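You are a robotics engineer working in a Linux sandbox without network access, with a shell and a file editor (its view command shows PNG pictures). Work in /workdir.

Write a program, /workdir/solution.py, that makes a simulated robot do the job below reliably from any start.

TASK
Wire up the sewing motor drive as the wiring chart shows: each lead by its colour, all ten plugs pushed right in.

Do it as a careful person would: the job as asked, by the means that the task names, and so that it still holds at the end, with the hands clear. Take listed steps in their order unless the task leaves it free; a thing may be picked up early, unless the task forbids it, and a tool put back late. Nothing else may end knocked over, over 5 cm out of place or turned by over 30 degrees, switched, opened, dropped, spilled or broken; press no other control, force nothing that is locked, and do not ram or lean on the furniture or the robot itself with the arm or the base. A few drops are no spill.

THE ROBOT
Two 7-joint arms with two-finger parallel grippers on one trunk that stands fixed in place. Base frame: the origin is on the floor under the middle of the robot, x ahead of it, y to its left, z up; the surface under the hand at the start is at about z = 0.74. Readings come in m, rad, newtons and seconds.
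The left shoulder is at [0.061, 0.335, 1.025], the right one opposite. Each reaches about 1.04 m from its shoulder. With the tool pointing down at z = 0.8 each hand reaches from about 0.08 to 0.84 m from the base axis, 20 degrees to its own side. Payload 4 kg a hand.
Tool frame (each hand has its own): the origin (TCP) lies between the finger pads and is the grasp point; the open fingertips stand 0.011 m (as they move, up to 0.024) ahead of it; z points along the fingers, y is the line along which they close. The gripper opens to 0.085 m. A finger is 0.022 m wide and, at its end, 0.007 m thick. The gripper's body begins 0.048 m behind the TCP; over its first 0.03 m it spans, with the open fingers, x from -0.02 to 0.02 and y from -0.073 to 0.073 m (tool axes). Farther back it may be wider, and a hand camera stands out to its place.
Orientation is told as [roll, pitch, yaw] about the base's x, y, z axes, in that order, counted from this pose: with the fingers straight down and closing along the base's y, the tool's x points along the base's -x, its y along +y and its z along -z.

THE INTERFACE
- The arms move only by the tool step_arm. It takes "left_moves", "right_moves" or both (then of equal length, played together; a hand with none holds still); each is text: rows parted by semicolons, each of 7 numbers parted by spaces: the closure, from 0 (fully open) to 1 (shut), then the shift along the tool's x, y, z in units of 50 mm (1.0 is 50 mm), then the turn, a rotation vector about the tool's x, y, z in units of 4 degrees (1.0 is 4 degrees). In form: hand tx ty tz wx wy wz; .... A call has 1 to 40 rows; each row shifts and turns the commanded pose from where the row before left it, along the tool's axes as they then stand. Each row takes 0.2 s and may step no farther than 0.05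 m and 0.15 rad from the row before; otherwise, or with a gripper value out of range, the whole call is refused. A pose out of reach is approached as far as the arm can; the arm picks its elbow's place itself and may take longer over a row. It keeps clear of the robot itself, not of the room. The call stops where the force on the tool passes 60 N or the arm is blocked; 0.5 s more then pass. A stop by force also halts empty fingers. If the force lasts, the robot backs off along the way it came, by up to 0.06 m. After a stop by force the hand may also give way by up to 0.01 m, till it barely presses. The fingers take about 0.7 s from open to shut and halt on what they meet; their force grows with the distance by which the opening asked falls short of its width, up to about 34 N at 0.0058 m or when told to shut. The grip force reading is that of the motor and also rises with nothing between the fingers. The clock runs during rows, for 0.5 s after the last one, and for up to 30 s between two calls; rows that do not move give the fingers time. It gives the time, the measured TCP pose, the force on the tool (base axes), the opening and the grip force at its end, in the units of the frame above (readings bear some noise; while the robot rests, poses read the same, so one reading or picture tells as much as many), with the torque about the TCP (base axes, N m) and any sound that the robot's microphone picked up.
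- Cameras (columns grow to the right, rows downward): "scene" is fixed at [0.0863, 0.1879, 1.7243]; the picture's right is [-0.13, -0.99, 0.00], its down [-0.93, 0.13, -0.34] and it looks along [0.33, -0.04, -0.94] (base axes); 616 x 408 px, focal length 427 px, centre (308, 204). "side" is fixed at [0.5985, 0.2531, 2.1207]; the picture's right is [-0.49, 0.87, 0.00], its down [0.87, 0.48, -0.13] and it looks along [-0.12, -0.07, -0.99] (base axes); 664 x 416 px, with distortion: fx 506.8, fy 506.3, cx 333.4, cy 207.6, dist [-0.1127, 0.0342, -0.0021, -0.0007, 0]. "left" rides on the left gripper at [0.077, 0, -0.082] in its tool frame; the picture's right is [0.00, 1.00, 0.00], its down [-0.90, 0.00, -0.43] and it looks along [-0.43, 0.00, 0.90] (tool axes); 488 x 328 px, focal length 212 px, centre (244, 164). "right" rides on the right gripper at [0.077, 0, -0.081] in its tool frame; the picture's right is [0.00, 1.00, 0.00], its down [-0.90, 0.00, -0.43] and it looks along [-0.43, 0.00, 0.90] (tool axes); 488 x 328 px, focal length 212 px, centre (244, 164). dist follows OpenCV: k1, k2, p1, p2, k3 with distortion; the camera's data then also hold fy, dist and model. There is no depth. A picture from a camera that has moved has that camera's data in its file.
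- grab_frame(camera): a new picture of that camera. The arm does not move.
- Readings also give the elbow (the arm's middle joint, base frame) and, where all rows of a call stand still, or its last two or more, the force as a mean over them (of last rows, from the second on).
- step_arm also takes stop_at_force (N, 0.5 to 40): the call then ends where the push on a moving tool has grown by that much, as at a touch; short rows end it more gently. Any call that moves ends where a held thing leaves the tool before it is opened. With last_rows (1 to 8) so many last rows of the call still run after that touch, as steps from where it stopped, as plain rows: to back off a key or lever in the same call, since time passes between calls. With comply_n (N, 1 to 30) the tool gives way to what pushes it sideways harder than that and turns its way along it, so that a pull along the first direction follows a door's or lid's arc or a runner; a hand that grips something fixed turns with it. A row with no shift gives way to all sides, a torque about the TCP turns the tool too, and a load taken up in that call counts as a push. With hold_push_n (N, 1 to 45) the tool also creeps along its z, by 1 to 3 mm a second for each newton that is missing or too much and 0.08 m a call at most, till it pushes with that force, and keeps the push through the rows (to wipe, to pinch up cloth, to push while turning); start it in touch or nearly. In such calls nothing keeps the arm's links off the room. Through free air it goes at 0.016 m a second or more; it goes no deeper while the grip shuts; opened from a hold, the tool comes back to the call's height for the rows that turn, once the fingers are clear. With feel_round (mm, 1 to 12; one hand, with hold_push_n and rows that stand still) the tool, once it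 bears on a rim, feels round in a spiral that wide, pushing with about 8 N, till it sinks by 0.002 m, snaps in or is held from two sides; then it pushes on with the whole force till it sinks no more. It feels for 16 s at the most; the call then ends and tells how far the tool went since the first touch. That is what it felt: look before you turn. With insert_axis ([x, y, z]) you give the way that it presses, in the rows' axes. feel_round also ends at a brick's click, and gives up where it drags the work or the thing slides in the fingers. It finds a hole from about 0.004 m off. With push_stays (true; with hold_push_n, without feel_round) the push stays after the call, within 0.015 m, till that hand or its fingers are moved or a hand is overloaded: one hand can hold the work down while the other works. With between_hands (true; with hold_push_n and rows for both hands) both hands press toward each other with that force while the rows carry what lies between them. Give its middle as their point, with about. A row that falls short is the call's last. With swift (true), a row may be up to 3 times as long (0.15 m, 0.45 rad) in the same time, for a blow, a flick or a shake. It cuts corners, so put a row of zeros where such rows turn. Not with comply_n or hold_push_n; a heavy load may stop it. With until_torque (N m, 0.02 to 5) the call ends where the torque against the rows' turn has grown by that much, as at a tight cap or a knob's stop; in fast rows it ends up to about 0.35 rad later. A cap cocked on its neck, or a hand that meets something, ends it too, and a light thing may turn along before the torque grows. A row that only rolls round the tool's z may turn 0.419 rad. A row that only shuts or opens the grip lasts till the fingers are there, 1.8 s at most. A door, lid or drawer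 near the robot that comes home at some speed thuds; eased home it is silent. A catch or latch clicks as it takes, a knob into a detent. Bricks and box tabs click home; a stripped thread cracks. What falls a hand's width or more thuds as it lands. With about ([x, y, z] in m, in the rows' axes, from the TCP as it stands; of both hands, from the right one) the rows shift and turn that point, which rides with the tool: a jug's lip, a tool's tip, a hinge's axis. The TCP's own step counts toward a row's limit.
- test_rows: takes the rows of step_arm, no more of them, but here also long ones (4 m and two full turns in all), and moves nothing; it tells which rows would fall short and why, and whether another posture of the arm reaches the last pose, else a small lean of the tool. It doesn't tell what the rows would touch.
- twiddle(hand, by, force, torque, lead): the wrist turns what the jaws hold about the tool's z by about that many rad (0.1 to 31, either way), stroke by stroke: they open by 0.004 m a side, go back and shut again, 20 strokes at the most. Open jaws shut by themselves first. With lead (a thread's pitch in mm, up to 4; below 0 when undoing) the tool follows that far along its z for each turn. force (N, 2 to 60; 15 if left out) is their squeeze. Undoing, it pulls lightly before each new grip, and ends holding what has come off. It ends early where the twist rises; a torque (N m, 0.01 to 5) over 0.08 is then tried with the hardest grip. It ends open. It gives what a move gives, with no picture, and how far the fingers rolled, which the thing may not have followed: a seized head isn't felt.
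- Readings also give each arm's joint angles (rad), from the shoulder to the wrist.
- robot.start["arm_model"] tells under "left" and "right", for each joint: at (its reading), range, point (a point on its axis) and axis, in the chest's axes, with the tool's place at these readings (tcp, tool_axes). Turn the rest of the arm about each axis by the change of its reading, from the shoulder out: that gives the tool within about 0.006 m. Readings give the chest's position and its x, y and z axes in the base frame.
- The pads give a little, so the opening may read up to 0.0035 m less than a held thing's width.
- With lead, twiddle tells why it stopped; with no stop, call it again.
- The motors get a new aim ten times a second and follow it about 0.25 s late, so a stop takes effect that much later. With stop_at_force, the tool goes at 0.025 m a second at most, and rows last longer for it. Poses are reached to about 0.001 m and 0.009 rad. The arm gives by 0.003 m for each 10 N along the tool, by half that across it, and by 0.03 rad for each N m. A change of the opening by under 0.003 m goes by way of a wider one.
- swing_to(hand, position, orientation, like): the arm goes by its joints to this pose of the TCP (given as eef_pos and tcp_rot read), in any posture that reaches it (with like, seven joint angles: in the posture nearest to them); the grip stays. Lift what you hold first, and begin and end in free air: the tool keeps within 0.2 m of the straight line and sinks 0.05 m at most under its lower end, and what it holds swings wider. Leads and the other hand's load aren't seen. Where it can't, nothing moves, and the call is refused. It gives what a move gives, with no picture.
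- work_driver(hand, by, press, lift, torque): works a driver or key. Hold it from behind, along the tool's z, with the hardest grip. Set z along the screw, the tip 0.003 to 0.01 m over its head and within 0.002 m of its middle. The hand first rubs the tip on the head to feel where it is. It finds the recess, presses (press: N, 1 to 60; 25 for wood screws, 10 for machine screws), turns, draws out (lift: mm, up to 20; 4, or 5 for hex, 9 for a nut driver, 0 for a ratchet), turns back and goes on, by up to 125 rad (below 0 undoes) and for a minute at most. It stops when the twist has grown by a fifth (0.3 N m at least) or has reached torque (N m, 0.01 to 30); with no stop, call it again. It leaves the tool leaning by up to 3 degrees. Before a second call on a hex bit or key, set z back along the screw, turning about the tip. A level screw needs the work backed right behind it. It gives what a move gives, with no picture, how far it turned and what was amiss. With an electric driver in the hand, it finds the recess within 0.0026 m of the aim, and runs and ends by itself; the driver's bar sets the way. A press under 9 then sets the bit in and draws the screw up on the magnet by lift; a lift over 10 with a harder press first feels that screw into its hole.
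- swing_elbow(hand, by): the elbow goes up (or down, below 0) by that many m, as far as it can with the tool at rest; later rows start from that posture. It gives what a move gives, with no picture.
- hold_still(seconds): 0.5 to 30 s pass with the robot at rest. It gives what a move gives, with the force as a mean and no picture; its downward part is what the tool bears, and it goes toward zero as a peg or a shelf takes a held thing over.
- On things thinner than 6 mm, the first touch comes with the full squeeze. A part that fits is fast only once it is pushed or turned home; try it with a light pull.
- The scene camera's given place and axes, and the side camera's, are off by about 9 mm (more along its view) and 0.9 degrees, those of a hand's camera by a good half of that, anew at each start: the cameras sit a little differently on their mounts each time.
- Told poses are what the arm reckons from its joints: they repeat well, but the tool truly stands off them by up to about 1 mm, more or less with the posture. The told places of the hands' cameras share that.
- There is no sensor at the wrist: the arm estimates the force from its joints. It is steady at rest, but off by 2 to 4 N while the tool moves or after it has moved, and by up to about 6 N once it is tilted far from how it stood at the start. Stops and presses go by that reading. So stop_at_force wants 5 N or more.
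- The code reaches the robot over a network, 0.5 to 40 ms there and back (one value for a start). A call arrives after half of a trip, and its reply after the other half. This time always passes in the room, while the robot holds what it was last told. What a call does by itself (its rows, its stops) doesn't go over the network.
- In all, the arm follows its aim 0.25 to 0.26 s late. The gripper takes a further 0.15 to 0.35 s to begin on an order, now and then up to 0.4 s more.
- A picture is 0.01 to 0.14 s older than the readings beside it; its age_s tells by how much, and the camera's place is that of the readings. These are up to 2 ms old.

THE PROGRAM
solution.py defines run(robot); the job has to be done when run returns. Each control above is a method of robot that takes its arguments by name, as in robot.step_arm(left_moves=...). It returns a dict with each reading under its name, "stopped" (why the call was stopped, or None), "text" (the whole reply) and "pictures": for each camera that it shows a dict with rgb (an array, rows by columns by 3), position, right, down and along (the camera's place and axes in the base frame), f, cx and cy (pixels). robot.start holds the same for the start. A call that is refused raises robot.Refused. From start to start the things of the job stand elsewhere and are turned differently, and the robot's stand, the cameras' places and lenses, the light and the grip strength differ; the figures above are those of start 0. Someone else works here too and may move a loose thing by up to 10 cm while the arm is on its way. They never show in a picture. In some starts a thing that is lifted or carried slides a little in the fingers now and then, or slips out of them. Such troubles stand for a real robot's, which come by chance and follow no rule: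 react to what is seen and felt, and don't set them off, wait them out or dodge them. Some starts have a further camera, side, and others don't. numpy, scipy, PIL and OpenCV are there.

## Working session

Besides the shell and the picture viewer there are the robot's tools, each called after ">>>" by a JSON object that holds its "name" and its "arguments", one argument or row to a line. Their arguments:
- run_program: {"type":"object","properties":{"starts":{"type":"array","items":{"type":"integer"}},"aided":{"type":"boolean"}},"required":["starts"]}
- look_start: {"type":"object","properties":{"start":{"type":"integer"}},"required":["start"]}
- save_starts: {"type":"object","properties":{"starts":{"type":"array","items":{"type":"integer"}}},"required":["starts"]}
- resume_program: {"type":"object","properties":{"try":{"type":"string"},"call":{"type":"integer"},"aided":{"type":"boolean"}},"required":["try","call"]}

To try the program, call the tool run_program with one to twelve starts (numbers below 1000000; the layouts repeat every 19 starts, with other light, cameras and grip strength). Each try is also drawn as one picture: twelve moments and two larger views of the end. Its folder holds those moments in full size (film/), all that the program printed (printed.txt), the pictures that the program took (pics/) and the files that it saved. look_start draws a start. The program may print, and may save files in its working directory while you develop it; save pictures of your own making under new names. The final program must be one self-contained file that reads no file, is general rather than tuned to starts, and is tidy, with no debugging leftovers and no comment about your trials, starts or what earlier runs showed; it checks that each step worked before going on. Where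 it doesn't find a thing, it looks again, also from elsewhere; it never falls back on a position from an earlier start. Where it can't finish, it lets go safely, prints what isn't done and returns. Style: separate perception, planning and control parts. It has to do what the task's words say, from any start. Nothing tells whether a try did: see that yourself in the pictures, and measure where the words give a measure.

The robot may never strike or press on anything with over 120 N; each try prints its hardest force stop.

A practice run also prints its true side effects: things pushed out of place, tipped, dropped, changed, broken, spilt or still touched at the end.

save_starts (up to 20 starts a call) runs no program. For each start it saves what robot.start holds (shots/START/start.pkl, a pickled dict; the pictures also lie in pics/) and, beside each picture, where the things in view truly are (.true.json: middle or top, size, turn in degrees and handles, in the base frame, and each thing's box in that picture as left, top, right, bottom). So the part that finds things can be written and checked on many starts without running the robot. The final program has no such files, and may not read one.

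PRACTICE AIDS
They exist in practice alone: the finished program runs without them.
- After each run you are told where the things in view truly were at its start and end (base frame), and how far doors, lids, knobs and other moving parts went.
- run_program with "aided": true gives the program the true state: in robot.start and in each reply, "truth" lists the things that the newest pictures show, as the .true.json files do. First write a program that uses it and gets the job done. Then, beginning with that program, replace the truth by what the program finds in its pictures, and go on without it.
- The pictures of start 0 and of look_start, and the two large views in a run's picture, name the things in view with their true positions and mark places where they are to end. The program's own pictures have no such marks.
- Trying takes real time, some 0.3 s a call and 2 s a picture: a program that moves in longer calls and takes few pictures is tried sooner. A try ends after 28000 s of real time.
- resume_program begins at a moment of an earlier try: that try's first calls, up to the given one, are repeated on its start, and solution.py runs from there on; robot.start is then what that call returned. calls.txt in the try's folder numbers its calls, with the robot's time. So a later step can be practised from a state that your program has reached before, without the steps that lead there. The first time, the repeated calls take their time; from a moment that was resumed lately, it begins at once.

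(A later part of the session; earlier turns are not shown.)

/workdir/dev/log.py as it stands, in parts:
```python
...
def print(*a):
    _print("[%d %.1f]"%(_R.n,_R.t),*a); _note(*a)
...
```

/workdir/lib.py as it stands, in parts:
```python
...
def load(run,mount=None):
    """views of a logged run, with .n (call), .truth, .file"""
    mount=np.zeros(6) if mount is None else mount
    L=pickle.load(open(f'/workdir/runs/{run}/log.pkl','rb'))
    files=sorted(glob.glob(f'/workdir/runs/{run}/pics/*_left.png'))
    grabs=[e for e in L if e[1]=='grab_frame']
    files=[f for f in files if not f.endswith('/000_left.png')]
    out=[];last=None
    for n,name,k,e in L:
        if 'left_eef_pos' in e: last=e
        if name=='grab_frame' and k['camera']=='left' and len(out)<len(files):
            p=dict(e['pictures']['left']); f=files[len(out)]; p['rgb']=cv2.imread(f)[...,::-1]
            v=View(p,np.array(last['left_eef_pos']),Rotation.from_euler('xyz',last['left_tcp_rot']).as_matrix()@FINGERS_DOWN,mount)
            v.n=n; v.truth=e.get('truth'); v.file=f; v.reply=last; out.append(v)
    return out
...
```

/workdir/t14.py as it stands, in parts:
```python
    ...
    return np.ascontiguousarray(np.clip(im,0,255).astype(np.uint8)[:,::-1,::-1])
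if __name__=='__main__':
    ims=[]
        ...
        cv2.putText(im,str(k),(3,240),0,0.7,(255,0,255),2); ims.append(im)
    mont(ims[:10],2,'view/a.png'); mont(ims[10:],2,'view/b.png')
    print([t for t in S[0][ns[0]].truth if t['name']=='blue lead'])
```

View /workdir/view/a.png

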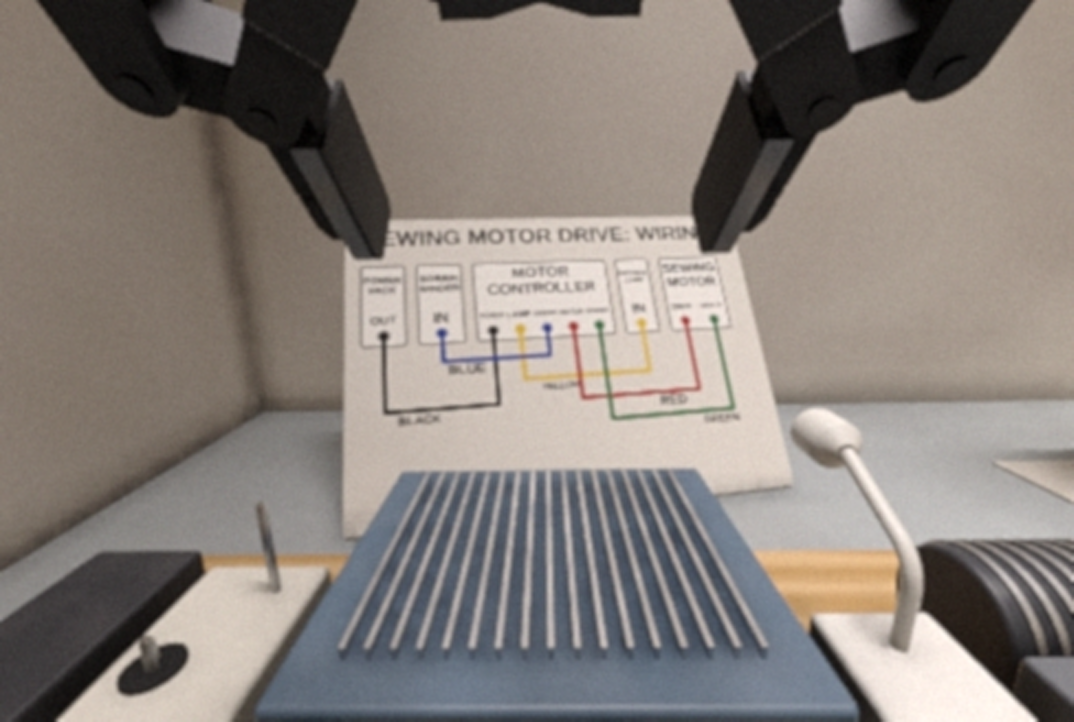

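>>> {"name": "run_program", "arguments": {
  "starts": [5012,5013,5014,5015,5016,5017,5018,5034,5035,5053],
  "aided": false
}}

```text
start 5012: the program ran to its end; ended at 506 s after 296 calls; force stops 0; side effects: none; picture: runs/027_start5012/film.png
truly, at the start (base frame, m): black lead middle [0.455, -0.012, 0.742]; black plug middle [0.458, 0.175, 0.746], turned -178.0 degrees; black plug middle [0.455, -0.199, 0.746], turned -174.0 degrees; yellow lead middle [0.355, 0.004, 0.742]; yellow plug middle [0.392, 0.187, 0.746], turned 173.0 degrees; yellow plug middle [0.317, -0.179, 0.746], turned 174.0 degrees; blue lead middle [0.502, 0.064, 0.742]; blue plug middle [0.521, 0.25, 0.746], turned 179.0 degrees; blue plug middle [0.484, -0.121, 0.746], turned -179.0 degrees; red lead middle [0.367, 0.153, 0.742]; red plug middle [0.411, 0.334, 0.746], turned 172.0 degrees; red plug middle [0.322, -0.029, 0.746], turned 172.0 degrees; green lead middle [0.432, 0.051, 0.742]; green plug middle [0.449, 0.239, 0.746], turned 177.0 degrees; green plug middle [0.416, -0.138, 0.746], turned -178.0 degrees; case lid middle [0.55, -0.405, 0.776], turned -180.0 degrees
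truly, at the end (base frame, m): black lead middle [0.45, 0.22, 0.76]; black plug middle [0.542, 0.14, 0.782], turned 90.0 degrees; black plug middle [0.542, 0.293, 0.782], turned 67.0 degrees; yellow lead middle [0.453, 0.009, 0.762]; yellow plug middle [0.542, -0.087, 0.782], turned -90.0 degrees; yellow plug middle [0.542, 0.1, 0.782], turned 87.0 degrees; blue lead middle [0.45, 0.138, 0.758]; blue plug middle [0.542, 0.06, 0.782], turned -89.0 degrees; blue plug middle [0.542, 0.213, 0.782], turned -85.0 degrees; red lead middle [0.453, -0.067, 0.76]; red plug middle [0.542, 0.02, 0.782], turned -97.0 degrees; red plug middle [0.542, -0.159, 0.782], turned 87.0 degrees; green lead middle [0.454, -0.111, 0.759]; green plug middle [0.544, -0.207, 0.782], turned -91.0 degrees; green plug middle [0.544, -0.02, 0.782], turned 71.0 degrees; case lid middle [0.55, -0.405, 0.776], turned -180.0 degrees

start 5013: the program ran to its end; ended at 511 s after 295 calls; force stops 0; side effects: none; picture: runs/027_start5013/film.png
truly, at the start (base frame, m): black lead middle [0.509, -0.038, 0.742]; black plug middle [0.512, 0.149, 0.746], turned -176.0 degrees; black plug middle [0.505, -0.225, 0.746], turned -175.0 degrees; yellow lead middle [0.414, -0.008, 0.742]; yellow plug middle [0.394, 0.178, 0.746], turned -169.0 degrees; yellow plug middle [0.435, -0.193, 0.746], turned -168.0 degrees; blue lead middle [0.485, 0.19, 0.742]; blue plug middle [0.48, 0.377, 0.746], turned -174.0 degrees; blue plug middle [0.491, 0.004, 0.746], turned -172.0 degrees; red lead middle [0.35, 0.103, 0.742]; red plug middle [0.338, 0.289, 0.746], turned -171.0 degrees; red plug middle [0.363, -0.084, 0.746], turned -171.0 degrees; green lead middle [0.42, 0.173,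 0.742]; green plug middle [0.411, 0.361, 0.746], turned -172.0 degrees; green plug middle [0.428, -0.016, 0.746], turned -173.0 degrees; case lid middle [0.55, -0.355, 0.776], turned -180.0 degrees
truly, at the end (base frame, m): black lead middle [0.449, 0.27, 0.759]; black plug middle [0.542, 0.19, 0.782], turned -95.0 degrees; black plug middle [0.542, 0.343, 0.782], turned 72.0 degrees; yellow lead middle [0.454, 0.057, 0.759]; yellow plug middle [0.542, -0.037, 0.782], turned -90.0 degrees; yellow plug middle [0.542, 0.15, 0.782], turned 49.0 degrees; blue lead middle [0.45, 0.189, 0.758]; blue plug middle [0.542, 0.11, 0.782], turned -92.0 degrees; blue plug middle [0.542, 0.263, 0.782], turned -73.0 degrees; red lead middle [0.452, -0.018, 0.761]; red plug middle [0.542, 0.07, 0.782], turned -111.0 degrees; red plug middle [0.542, -0.109, 0.782], turned 87.0 degrees; green lead middle [0.454, -0.062, 0.76]; green plug middle [0.544, 0.03, 0.782], turned 171.0 degrees; green plug middle [0.544, -0.157, 0.782], turned 88.0 degrees; case lid middle [0.55, -0.355, 0.776], turned -180.0 degrees

start 5014: the program ran to its end; ended at 533 s after 304 calls; force stops 0; side effects: none; picture: runs/027_start5014/film.png
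truly, at the start (base frame, m): black lead middle [0.44, -0.038, 0.744]; black plug middle [0.471, 0.146, 0.749], turned 46.0 degrees; black plug middle [0.413, -0.223, 0.746], turned 177.0 degrees; yellow lead middle [0.345, 0.01, 0.742]; yellow plug middle [0.334, 0.196, 0.746], turned -172.0 degrees; yellow plug middle [0.356, -0.176, 0.746], turned -169.0 degrees; blue lead middle [0.463, 0.16, 0.742]; blue plug middle [0.459, 0.347, 0.746], turned -173.0 degrees; blue plug middle [0.464, -0.027, 0.746], turned -176.0 degrees; red lead middle [0.307, 0.088, 0.742]; red plug middle [0.31, 0.275, 0.746], turned -175.0 degrees; red plug middle [0.304, -0.098, 0.746], turned -175.0 degrees; green lead middle [0.399, 0.206, 0.742]; green plug middle [0.414, 0.395, 0.746], turned -180.0 degrees; green plug middle [0.384, 0.018, 0.746], turned -178.0 degrees; case lid middle [0.5, -0.355, 0.776], turned -180.0 degrees
truly, at the end (base frame, m): black lead middle [0.399, 0.259, 0.765]; black plug middle [0.492, 0.343, 0.782], turned 90.0 degrees; black plug middle [0.492, 0.19, 0.782], turned -105.0 degrees; yellow lead middle [0.404, 0.058, 0.76]; yellow plug middle [0.492, -0.037, 0.782], turned -92.0 degrees; yellow plug middle [0.492, 0.15, 0.782], turned -71.0 degrees; blue lead middle [0.398, 0.189, 0.762]; blue plug middle [0.492, 0.263, 0.782], turned -135.0 degrees; blue plug middle [0.492, 0.11, 0.782], turned 99.0 degrees; red lead middle [0.402, -0.017, 0.762]; red plug middle [0.492, 0.07, 0.782], turned 168.0 degrees; red plug middle [0.492, -0.109, 0.782], turned 94.0 degrees; green lead middle [0.404, -0.062, 0.76]; green plug middle [0.494, 0.03, 0.782], turned 104.0 degrees; green plug middle [0.494, -0.157, 0.782], turned 90.0 degrees; case lid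 middle [0.5, -0.355, 0.776], turned -180.0 degrees

start 5015: the program ran to its end; ended at 532 s after 308 calls; force stops 0; side effects: none; picture: runs/027_start5015/film.png
truly, at the start (base frame, m): black lead middle [0.478, -0.086, 0.749]; black plug middle [0.462, 0.1, 0.746], turned -177.0 degrees; black plug middle [0.498, -0.271, 0.746], turned 8.0 degrees; yellow lead middle [0.475, -0.084, 0.746]; yellow plug middle [0.5, 0.101, 0.746], turned -7.0 degrees; yellow plug middle [0.442, -0.268, 0.746], turned 166.0 degrees; blue lead middle [0.486, 0.017, 0.744]; blue plug middle [0.483, 0.203, 0.746], turned 9.0 degrees; blue plug middle [0.476, -0.167, 0.747], turned 166.0 degrees; red lead middle [0.351, 0.196, 0.742]; red plug middle [0.396, 0.377, 0.746], turned 172.0 degrees; red plug middle [0.307, 0.014, 0.746], turned 173.0 degrees; green lead middle [0.392, 0.105, 0.742]; green plug middle [0.357, 0.29, 0.747], turned 30.0 degrees; green plug middle [0.425, -0.081, 0.746], turned -165.0 degrees; case lid middle [0.55, -0.405, 0.776], turned -180.0 degrees
truly, at the end (base frame, m): black lead middle [0.45, 0.221, 0.759]; black plug middle [0.542, 0.293, 0.782], turned -95.0 degrees; black plug middle [0.542, 0.14, 0.782], turned 90.0 degrees; yellow lead middle [0.46, -0.006, 0.765]; yellow plug middle [0.542, 0.1, 0.782], turned -90.0 degrees; yellow plug middle [0.542, -0.087, 0.782], turned -93.0 degrees; blue lead middle [0.45, 0.133, 0.765]; blue plug middle [0.542, 0.213, 0.782], turned -78.0 degrees; blue plug middle [0.542, 0.06, 0.782], turned -90.0 degrees; red lead middle [0.452, -0.068, 0.761]; red plug middle [0.542, 0.02, 0.782], turned 99.0 degrees; red plug middle [0.542, -0.159, 0.782], turned 88.0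 degrees; green lead middle [0.454, -0.111, 0.761]; green plug middle [0.544, -0.02, 0.782], turned -88.0 degrees; green plug middle [0.544, -0.207, 0.782], turned 91.0 degrees; case lid middle [0.55, -0.405, 0.776], turned -180.0 degrees

start 5016: the program ran to its end; ended at 477 s after 278 calls; force stops 0; side effects: none; picture: runs/027_start5016/film.png
truly, at the start (base frame, m): black lead middle [0.417, 0.062, 0.744]; black plug middle [0.402, 0.247, 0.746], turned -2.0 degrees; black plug middle [0.454, -0.12, 0.746], turned -166.0 degrees; yellow lead middle [0.338, 0.076, 0.742]; yellow plug middle [0.358, 0.261, 0.746], turned 178.0 degrees; yellow plug middle [0.317, -0.11, 0.746], turned 180.0 degrees; blue lead middle [0.442, 0.172, 0.742]; blue plug middle [0.428, 0.358, 0.746], turned -173.0 degrees; blue plug middle [0.444, -0.013, 0.746], turned -162.0 degrees; red lead middle [0.333, 0.253, 0.742]; red plug middle [0.378, 0.434, 0.746], turned 171.0 degrees; red plug middle [0.288, 0.072, 0.746], turned 172.0 degrees; green lead middle [0.392, 0.171, 0.742]; green plug middle [0.391, 0.36, 0.746], turned -175.0 degrees; green plug middle [0.394, -0.017, 0.746], turned -172.0 degrees
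truly, at the end (base frame, m): black lead middle [0.399, 0.315, 0.76]; black plug middle [0.492, 0.393, 0.782], turned -95.0 degrees; yellow lead middle [0.403, 0.108, 0.76]; yellow plug middle [0.492, 0.013, 0.782], turned -93.0 degrees; yellow plug middle [0.492, 0.2, 0.782], turned -75.0 degrees; blue lead middle [0.4, 0.238, 0.758]; blue plug middle [0.492, 0.16, 0.782], turned -95.0 degrees; blue plug middle [0.492, 0.313, 0.782], turned -86.0 degrees; red lead middle [0.403, 0.033, 0.76]; red plug middle [0.492, 0.12, 0.781], turned 129.0 degrees; red plug middle [0.492, -0.059, 0.782], turned 88.0 degrees; green lead middle [0.404, -0.012, 0.76]; green plug middle [0.494, -0.107, 0.782], turned -90.0 degrees; green plug middle [0.494, 0.08, 0.782], turned -74.0 degrees; case lid middle [0.5, -0.305, 0.776], turned -180.0 degrees; grey darning wool middle [0.348, -0.487, 0.761], turned -90.0 degrees

start 5017: the program ran to its end; ended at 531 s after 301 calls; force stops 0; side effects: none; picture: runs/027_start5017/film.png
truly, at the start (base frame, m): black lead middle [0.454, -0.047, 0.743]; black plug middle [0.457, 0.139, 0.747], turned 166.0 degrees; black plug middle [0.449, -0.234, 0.746], turned -4.0 degrees; yellow lead middle [0.395, -0.012, 0.742]; yellow plug middle [0.397, 0.174, 0.746], turned -176.0 degrees; yellow plug middle [0.392, -0.199, 0.746], turned -175.0 degrees; blue lead middle [0.491, 0.017, 0.742]; blue plug middle [0.496, 0.204, 0.746], turned -174.0 degrees; blue plug middle [0.486, -0.169, 0.746], turned -175.0 degrees; red lead middle [0.328, 0.009, 0.742]; red plug middle [0.337, 0.195, 0.746], turned -177.0 degrees; red plug middle [0.319, -0.178, 0.746], turned -177.0 degrees; green lead middle [0.477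, 0.156, 0.742]; green plug middle [0.508, 0.342, 0.746], turned 178.0 degrees; green plug middle [0.424, -0.024, 0.746], turned 170.0 degrees; case lid middle [0.55, -0.405, 0.776], turned -180.0 degrees
truly, at the end (base frame, m): black lead middle [0.45, 0.216, 0.766]; black plug middle [0.542, 0.14, 0.782], turned 89.0 degrees; black plug middle [0.542, 0.293, 0.782], turned 91.0 degrees; yellow lead middle [0.454, 0.009, 0.76]; yellow plug middle [0.542, -0.087, 0.782], turned -95.0 degrees; yellow plug middle [0.542, 0.1, 0.782], turned -71.0 degrees; blue lead middle [0.45, 0.139, 0.757]; blue plug middle [0.542, 0.213, 0.782], turned -100.0 degrees; blue plug middle [0.542, 0.06, 0.782], turned 83.0 degrees; red lead middle [0.452, -0.066, 0.761]; red plug middle [0.542, 0.02, 0.782], turned 132.0 degrees; red plug middle [0.542, -0.159, 0.782], turned 78.0 degrees; green lead middle [0.454, -0.111, 0.76]; green plug middle [0.544, -0.207, 0.782], turned -93.0 degrees; green plug middle [0.544, -0.02, 0.782], turned 83.0 degrees; case lid middle [0.55, -0.405, 0.776], turned -180.0 degrees

start 5018: the program ran to its end; ended at 527 s after 304 calls; force stops 0; side effects: none; picture: runs/027_start5018/film.png
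truly, at the start (base frame, m): black lead middle [0.439, -0.005, 0.742]; black plug middle [0.424, 0.179, 0.746], turned 179.0 degrees; black plug middle [0.471, -0.188, 0.746], turned -169.0 degrees; yellow lead middle [0.359, -0.067, 0.742]; yellow plug middle [0.351, 0.12, 0.746], turned -173.0 degrees; yellow plug middle [0.367, -0.253, 0.746], turned -172.0 degrees; blue lead middle [0.447, 0.081, 0.743]; blue plug middle [0.446, 0.267, 0.746], turned 2.0 degrees; blue plug middle [0.469, -0.103, 0.747], turned -179.0 degrees; red lead middle [0.311, 0.035, 0.742]; red plug middle [0.332, 0.221, 0.746], turned 179.0 degrees; red plug middle [0.29, -0.15, 0.746], turned 179.0 degrees; green lead middle [0.399, -0.037, 0.742]; green plug middle [0.385, 0.152, 0.746], turned -171.0 degrees; green plug middle [0.413, -0.225, 0.746], turned -169.0 degrees; wiring chart middle [0.816, 0.15, 0.873], turned -92.0 degrees
truly, at the end (base frame, m): black lead middle [0.399, 0.216, 0.76]; black plug middle [0.492, 0.293, 0.782], turned 93.0 degrees; black plug middle [0.492, 0.14, 0.782], turned 89.0 degrees; yellow lead middle [0.404, 0.009, 0.76]; yellow plug middle [0.492, -0.087, 0.782], turned -84.0 degrees; yellow plug middle [0.492, 0.1, 0.782], turned 78.0 degrees; blue lead middle [0.4, 0.137, 0.759]; blue plug middle [0.492, 0.213, 0.782], turned 91.0 degrees; blue plug middle [0.492, 0.06, 0.782], turned 98.0 degrees; red lead middle [0.402, -0.068, 0.76]; red plug middle [0.492, -0.159, 0.782], turned -87.0 degrees; red plug middle [0.492, 0.02, 0.781], turned 77.0 degrees; green lead middle [0.404, -0.112, 0.759]; green plug middle [0.494, -0.207, 0.782], turned -90.0 degrees; green plug middle [0.494, -0.02, 0.782], turned 84.0 degrees; case lid middle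 [0.5, -0.405, 0.776], turned -180.0 degrees

start 5034: the program ran to its end; ended at 849 s after 517 calls; force stops 0; side effects: none; picture: runs/027_start5034/film.png
truly, at the start (base frame, m): black lead middle [0.478, -0.086, 0.749]; black plug middle [0.462, 0.1, 0.746], turned -177.0 degrees; black plug middle [0.498, -0.271, 0.746], turned 8.0 degrees; yellow lead middle [0.475, -0.084, 0.746]; yellow plug middle [0.5, 0.101, 0.746], turned -7.0 degrees; yellow plug middle [0.442, -0.268, 0.746], turned 166.0 degrees; blue lead middle [0.486, 0.017, 0.744]; blue plug middle [0.483, 0.203, 0.746], turned 9.0 degrees; blue plug middle [0.476, -0.167, 0.747], turned 166.0 degrees; red lead middle [0.351, 0.196, 0.742]; red plug middle [0.396, 0.377, 0.746], turned 172.0 degrees; red plug middle [0.307, 0.014, 0.746], turned 173.0 degrees; green lead middle [0.392, 0.105, 0.742]; green plug middle [0.357, 0.29, 0.747], turned 30.0 degrees; green plug middle [0.425, -0.081, 0.746], turned -165.0 degrees; case lid middle [0.55, -0.405, 0.776], turned -180.0 degrees
truly, at the end (base frame, m): black lead middle [0.451, 0.195, 0.765]; black plug middle [0.542, 0.14, 0.782], turned -91.0 degrees; black plug middle [0.542, 0.293, 0.782], turned -89.0 degrees; yellow lead middle [0.459, -0.007, 0.767]; yellow plug middle [0.542, 0.1, 0.782], turned -90.0 degrees; yellow plug middle [0.542, -0.087, 0.782], turned -91.0 degrees; blue lead middle [0.451, 0.134, 0.762]; blue plug middle [0.542, 0.213, 0.782], turned 87.0 degrees; blue plug middle [0.542, 0.06, 0.782], turned -104.0 degrees; red lead middle [0.451, -0.069, 0.765]; red plug middle [0.542, 0.02, 0.782], turned 95.0 degrees; red plug middle [0.542, -0.159, 0.782], turned 89.0 degrees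; green lead middle [0.453, -0.113, 0.764]; green plug middle [0.544, -0.02, 0.782], turned -89.0 degrees; green plug middle [0.544, -0.207, 0.782], turned -85.0 degrees; case lid middle [0.55, -0.405, 0.776], turned -180.0 degrees

start 5035: the program ran to its end; ended at 774 s after 451 calls; force stops 0; side effects: none; picture: runs/027_start5035/film.png
truly, at the start (base frame, m): black lead middle [0.417, 0.062, 0.744]; black plug middle [0.402, 0.247, 0.746], turned -2.0 degrees; black plug middle [0.454, -0.12, 0.746], turned -166.0 degrees; yellow lead middle [0.338, 0.076, 0.742]; yellow plug middle [0.358, 0.261, 0.746], turned 178.0 degrees; yellow plug middle [0.317, -0.11, 0.746], turned 180.0 degrees; blue lead middle [0.442, 0.172, 0.742]; blue plug middle [0.428, 0.358, 0.746], turned -173.0 degrees; blue plug middle [0.444, -0.013, 0.746], turned -162.0 degrees; red lead middle [0.333, 0.253, 0.742]; red plug middle [0.378, 0.434, 0.746], turned 171.0 degrees; red plug middle [0.288, 0.072, 0.746], turned 172.0 degrees; green lead middle [0.392, 0.171, 0.742]; green plug middle [0.391, 0.36, 0.746], turned -175.0 degrees; green plug middle [0.394, -0.017, 0.746], turned -172.0 degrees; case lid middle [0.5, -0.305, 0.776], turned -180.0 degrees
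truly, at the end (base frame, m): black lead middle [0.404, 0.341, 0.766]; black plug middle [0.491, 0.24, 0.781], turned -87.0 degrees; black plug middle [0.491, 0.393, 0.781], turned -91.0 degrees; yellow lead middle [0.402, 0.11, 0.766]; yellow plug middle [0.492, 0.013, 0.782], turned -92.0 degrees; yellow plug middle [0.492, 0.2, 0.782], turned 94.0 degrees; blue lead middle [0.399, 0.229, 0.759]; blue plug middle [0.492, 0.16, 0.782], turned -96.0 degrees; blue plug middle [0.492, 0.313, 0.782], turned -87.0 degrees; red lead middle [0.403, 0.031, 0.759]; red plug middle [0.492, 0.12, 0.782], turned 95.0 degrees; red plug middle [0.492, -0.059, 0.782], turned 88.0 degrees; green lead middle [0.403, -0.009, 0.763]; green plug middle [0.494, -0.107, 0.782], turned -90.0 degrees; green plug middle [0.494, 0.08, 0.782], turned -77.0 degrees; case lid middle [0.5, -0.305, 0.776], turned -180.0 degrees

start 5053: the program ran to its end; ended at 632 s after 364 calls; force stops 0; side effects: none; picture: runs/027_start5053/film.png
truly, at the start (base frame, m): black lead middle [0.478, -0.086, 0.749]; black plug middle [0.462, 0.1, 0.746], turned -177.0 degrees; black plug middle [0.498, -0.271, 0.746], turned 8.0 degrees; yellow lead middle [0.475, -0.084, 0.746]; yellow plug middle [0.5, 0.101, 0.746], turned -7.0 degrees; yellow plug middle [0.442, -0.268, 0.746], turned 166.0 degrees; blue lead middle [0.486, 0.017, 0.744]; blue plug middle [0.483, 0.203, 0.746], turned 9.0 degrees; blue plug middle [0.476, -0.167, 0.747], turned 166.0 degrees; red lead middle [0.351, 0.196, 0.742]; red plug middle [0.396, 0.377, 0.746], turned 172.0 degrees; red plug middle [0.307, 0.014, 0.746], turned 173.0 degrees; green lead middle [0.392, 0.105, 0.742]; green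 plug middle [0.357, 0.29, 0.747], turned 30.0 degrees; green plug middle [0.425, -0.081, 0.746], turned -165.0 degrees; case lid middle [0.55, -0.405, 0.776], turned -180.0 degrees
truly, at the end (base frame, m): black lead middle [0.453, 0.23, 0.764]; black plug middle [0.542, 0.14, 0.782], turned -93.0 degrees; black plug middle [0.542, 0.293, 0.782], turned -91.0 degrees; yellow lead middle [0.457, 0.007, 0.765]; yellow plug middle [0.542, -0.087, 0.782], turned 90.0 degrees; yellow plug middle [0.542, 0.1, 0.782], turned 91.0 degrees; blue lead middle [0.452, 0.136, 0.76]; blue plug middle [0.542, 0.213, 0.782], turned -98.0 degrees; blue plug middle [0.542, 0.06, 0.782], turned -90.0 degrees; red lead middle [0.452, -0.067, 0.761]; red plug middle [0.542, 0.02, 0.782], turned -101.0 degrees; red plug middle [0.542, -0.159, 0.782], turned 85.0 degrees; green lead middle [0.454, -0.111, 0.76]; green plug middle [0.544, -0.02, 0.782], turned -88.0 degrees; green plug middle [0.544, -0.207, 0.782], turned 70.0 degrees; case lid middle [0.55, -0.405, 0.776], turned -180.0 degrees
```

```bash
cd /workdir; for d in runs/027_*; do echo "$d: $(cat $d/printed.txt | tr '\n' '|')"; done; ls runs/027_start5016/film; tail -3 runs/027_start5016/calls.txt; ls runs/027_start5016/pics | tail -4
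```

```text
runs/027_start5012: 
runs/027_start5013: 
runs/027_start5014: 
runs/027_start5015: 
runs/027_start5016: 
runs/027_start5017: 
runs/027_start5018: 
runs/027_start5034: 
runs/027_start5035: 
runs/027_start5053: 
00_0s.png
01_35s.png
02_59s.png
03_82s.png
04_108s.png
05_136s.png
06_164s.png
07_206s.png
08_257s.png
09_318s.png
10_397s.png
11_477s.png
276 473.9 s step_arm
277 475.4 s step_arm
278 477.3 s step_arm
240_left.json
240_left.png
242_left.json
242_left.png
```

View /workdir/runs/027_start5016/film.png

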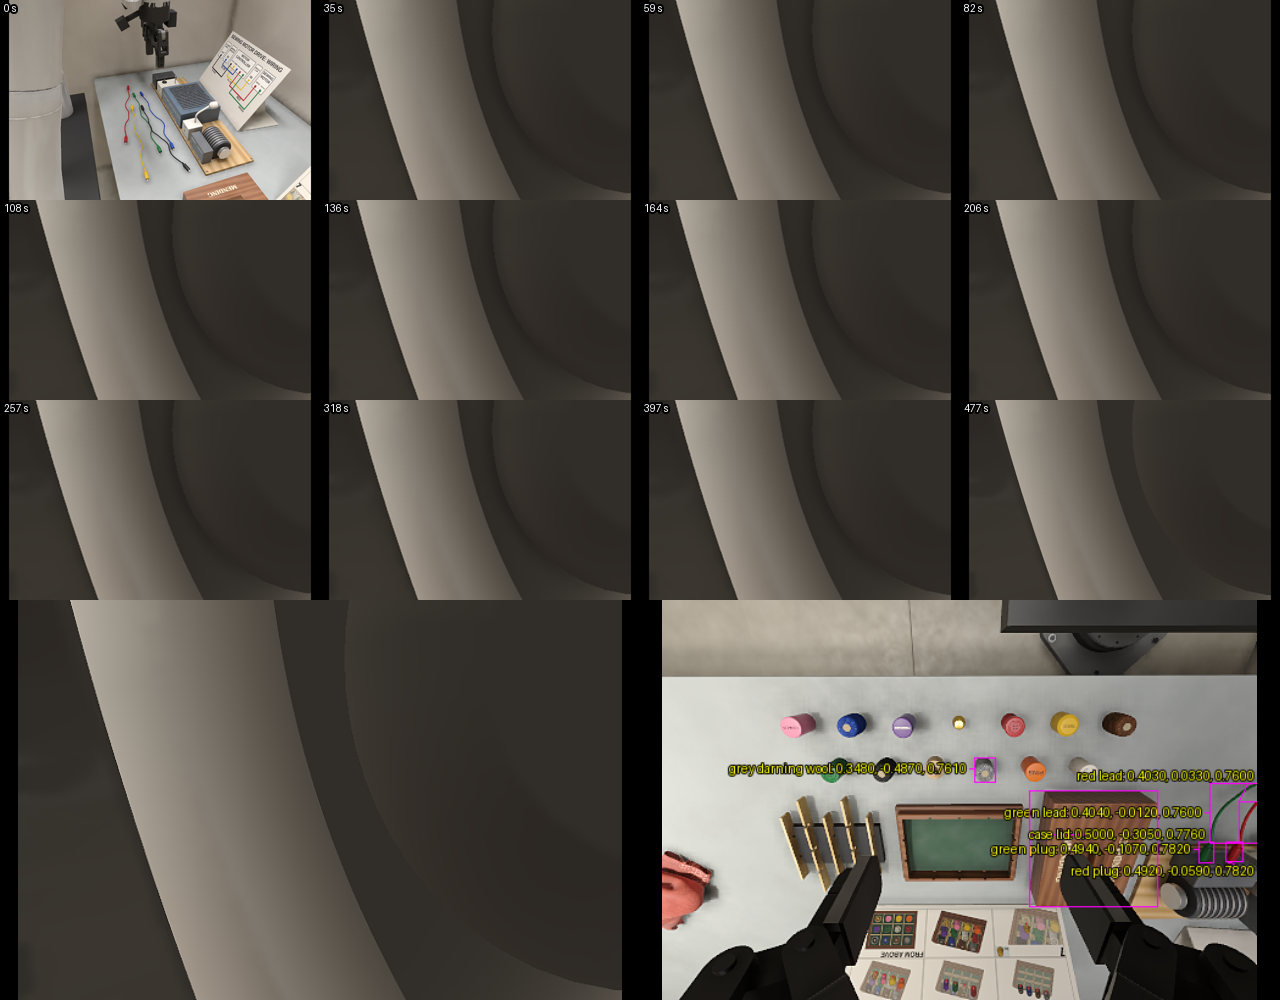

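View /workdir/runs/027_start5035/film.png

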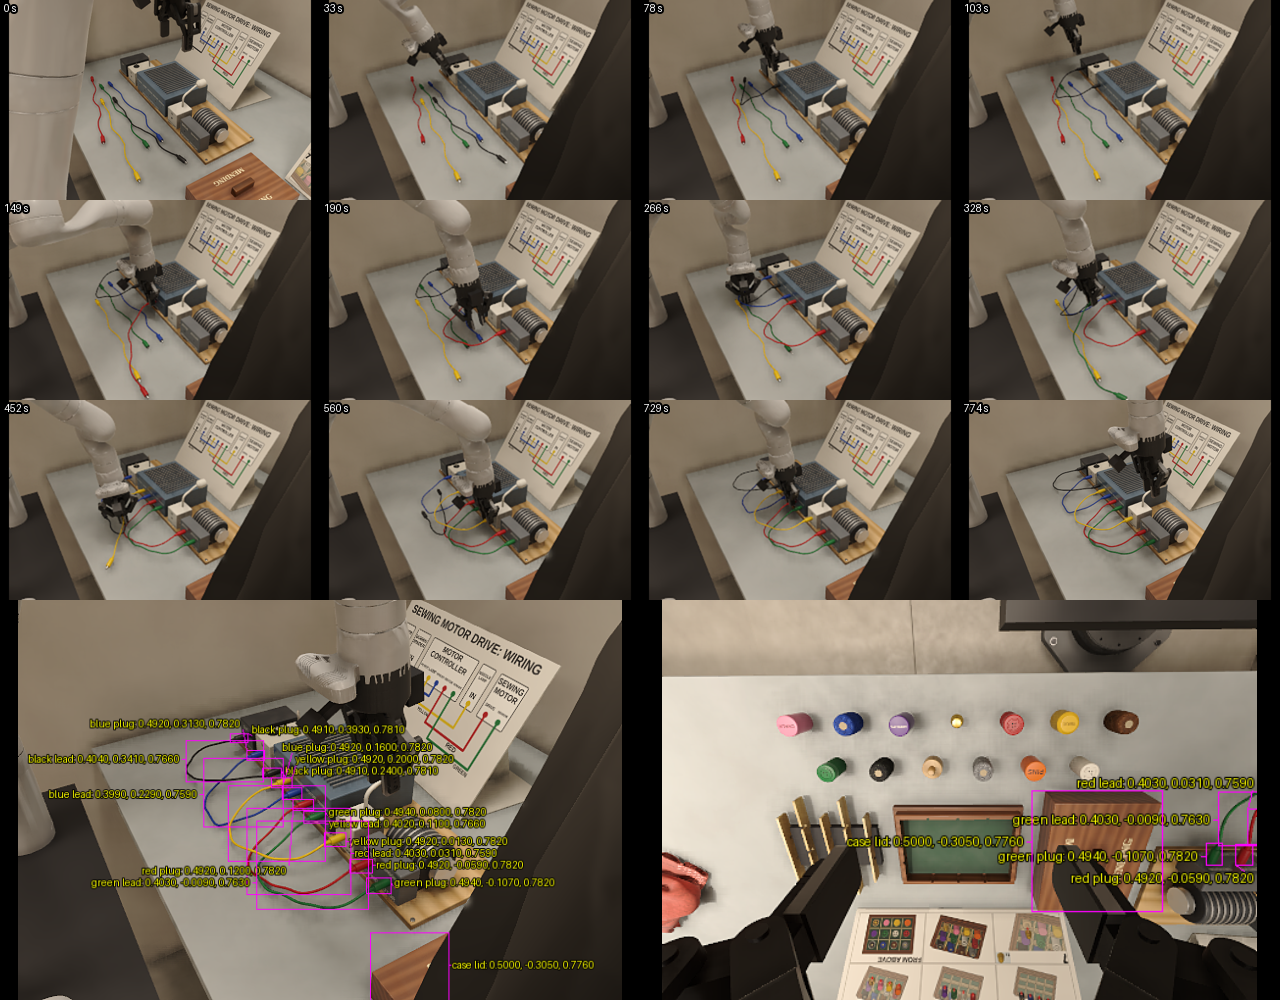

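View /workdir/runs/027_start5034/film.png

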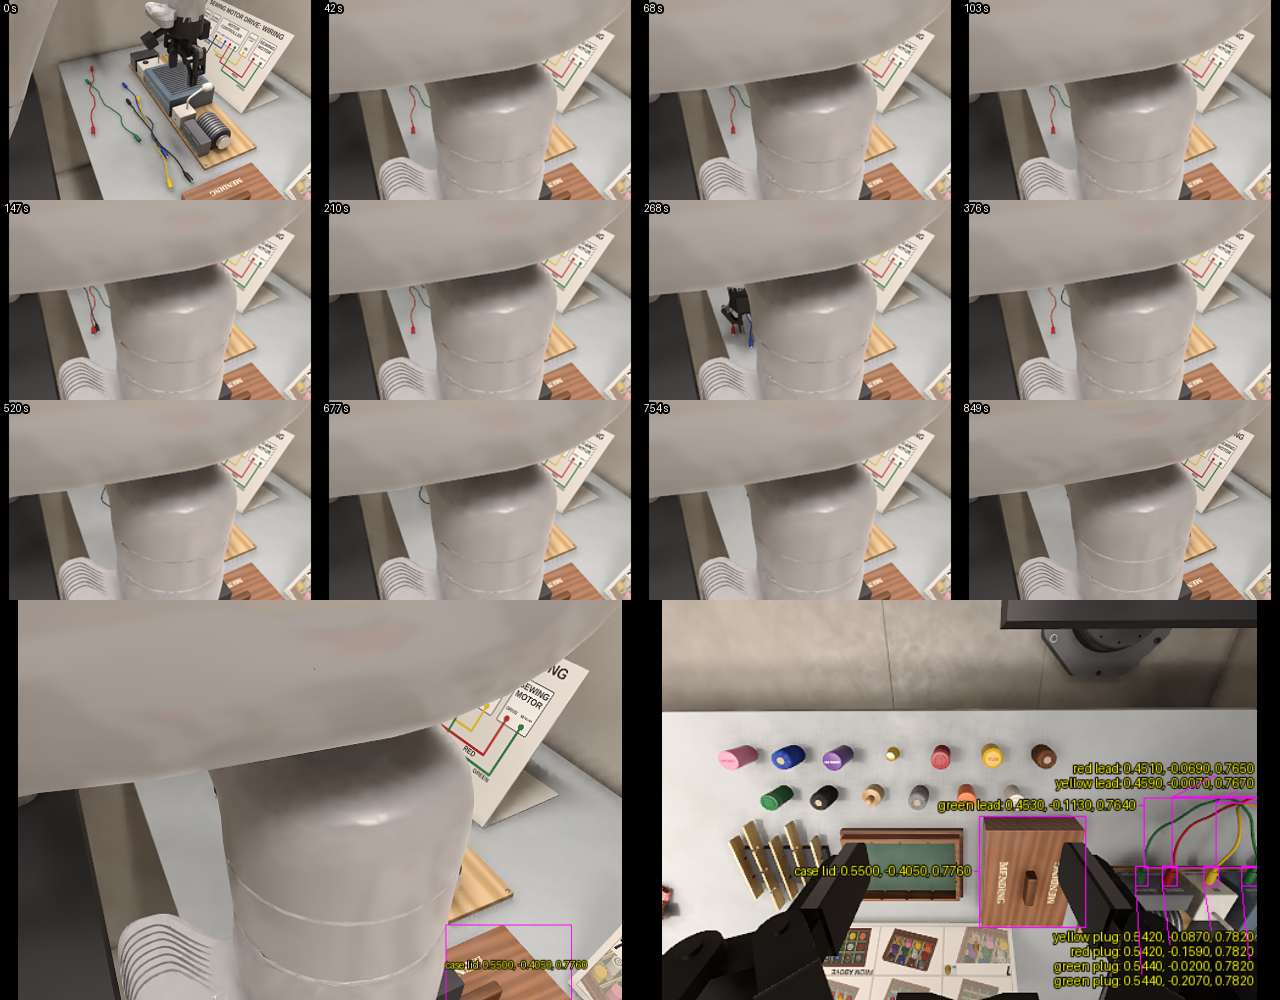

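```bash
cd /workdir && cat > t23.py <<'E'
import cv2,glob,json,sys,numpy as np
def shots(run):
    out=[]
    for f in sorted(glob.glob(f'runs/{run}/pics/*_left.png'),key=lambda f:int(f.split('/')[-1].split('_')[0])):
        j=json.load(open(f[:-3]+'json')); out.append((int(f.split('/')[-1].split('_')[0]),f,j['position']))
    return out
def sheet(items,cols,scale,name):
    ims=[]
    for label,f in items:
        im=cv2.imread(f)[:230][::-1,::-1]; im=cv2.resize(im,None,fx=scale,fy=scale,interpolation=cv2.INTER_CUBIC)
        cv2.putText(im,label,(4,im.shape[0]-6),0,0.5,(0,0,255),1,cv2.LINE_AA); ims.append(im)
    while len(ims)%cols: ims.append(ims[0]*0)
    cv2.imwrite(name,np.vstack([np.hstack(ims[i:i+cols]) for i in range(0,len(ims),cols)]))
def left_overviews(run):
    s=[x for x in shots(run)[3:] if x[2][2]>1.04]
    return [max(p,key=lambda x:x[2][1]) for p in zip(s[::2],s[1::2])]
if __name__=='__main__':
    for run in sorted(glob.glob('runs/02[67]_*')):
        run=run[5:]; print(run,'rounds',len(left_overviews(run)))
    s=shots('027_start5016')
    sheet([(f'5016 {n}',f) for n,f,p in s[-4:]],2,1.4,'view/a.png')
    sheet([(f'5035 {n}',f) for n,f,p in left_overviews('027_start5035')],3,0.9,'view/b.png')
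    sheet([(f'5034 {n}',f) for n,f,p in left_overviews('027_start5034')],4,0.75,'view/c.png')
E
python3 t23.py
```

```text
026_start5000 rounds 13
026_start5001 rounds 12
026_start5002 rounds 11
026_start5003 rounds 15
026_start5004 rounds 11
026_start5005 rounds 14
026_start5006 rounds 16
026_start5007 rounds 16
026_start5008 rounds 12
026_start5009 rounds 13
026_start5010 rounds 16
026_start5011 rounds 14
027_start5012 rounds 11
027_start5013 rounds 11
027_start5014 rounds 12
027_start5015 rounds 12
027_start5016 rounds 10
027_start5017 rounds 11
027_start5018 rounds 12
027_start5034 rounds 17
027_start5035 rounds 17
027_start5053 rounds 16
```

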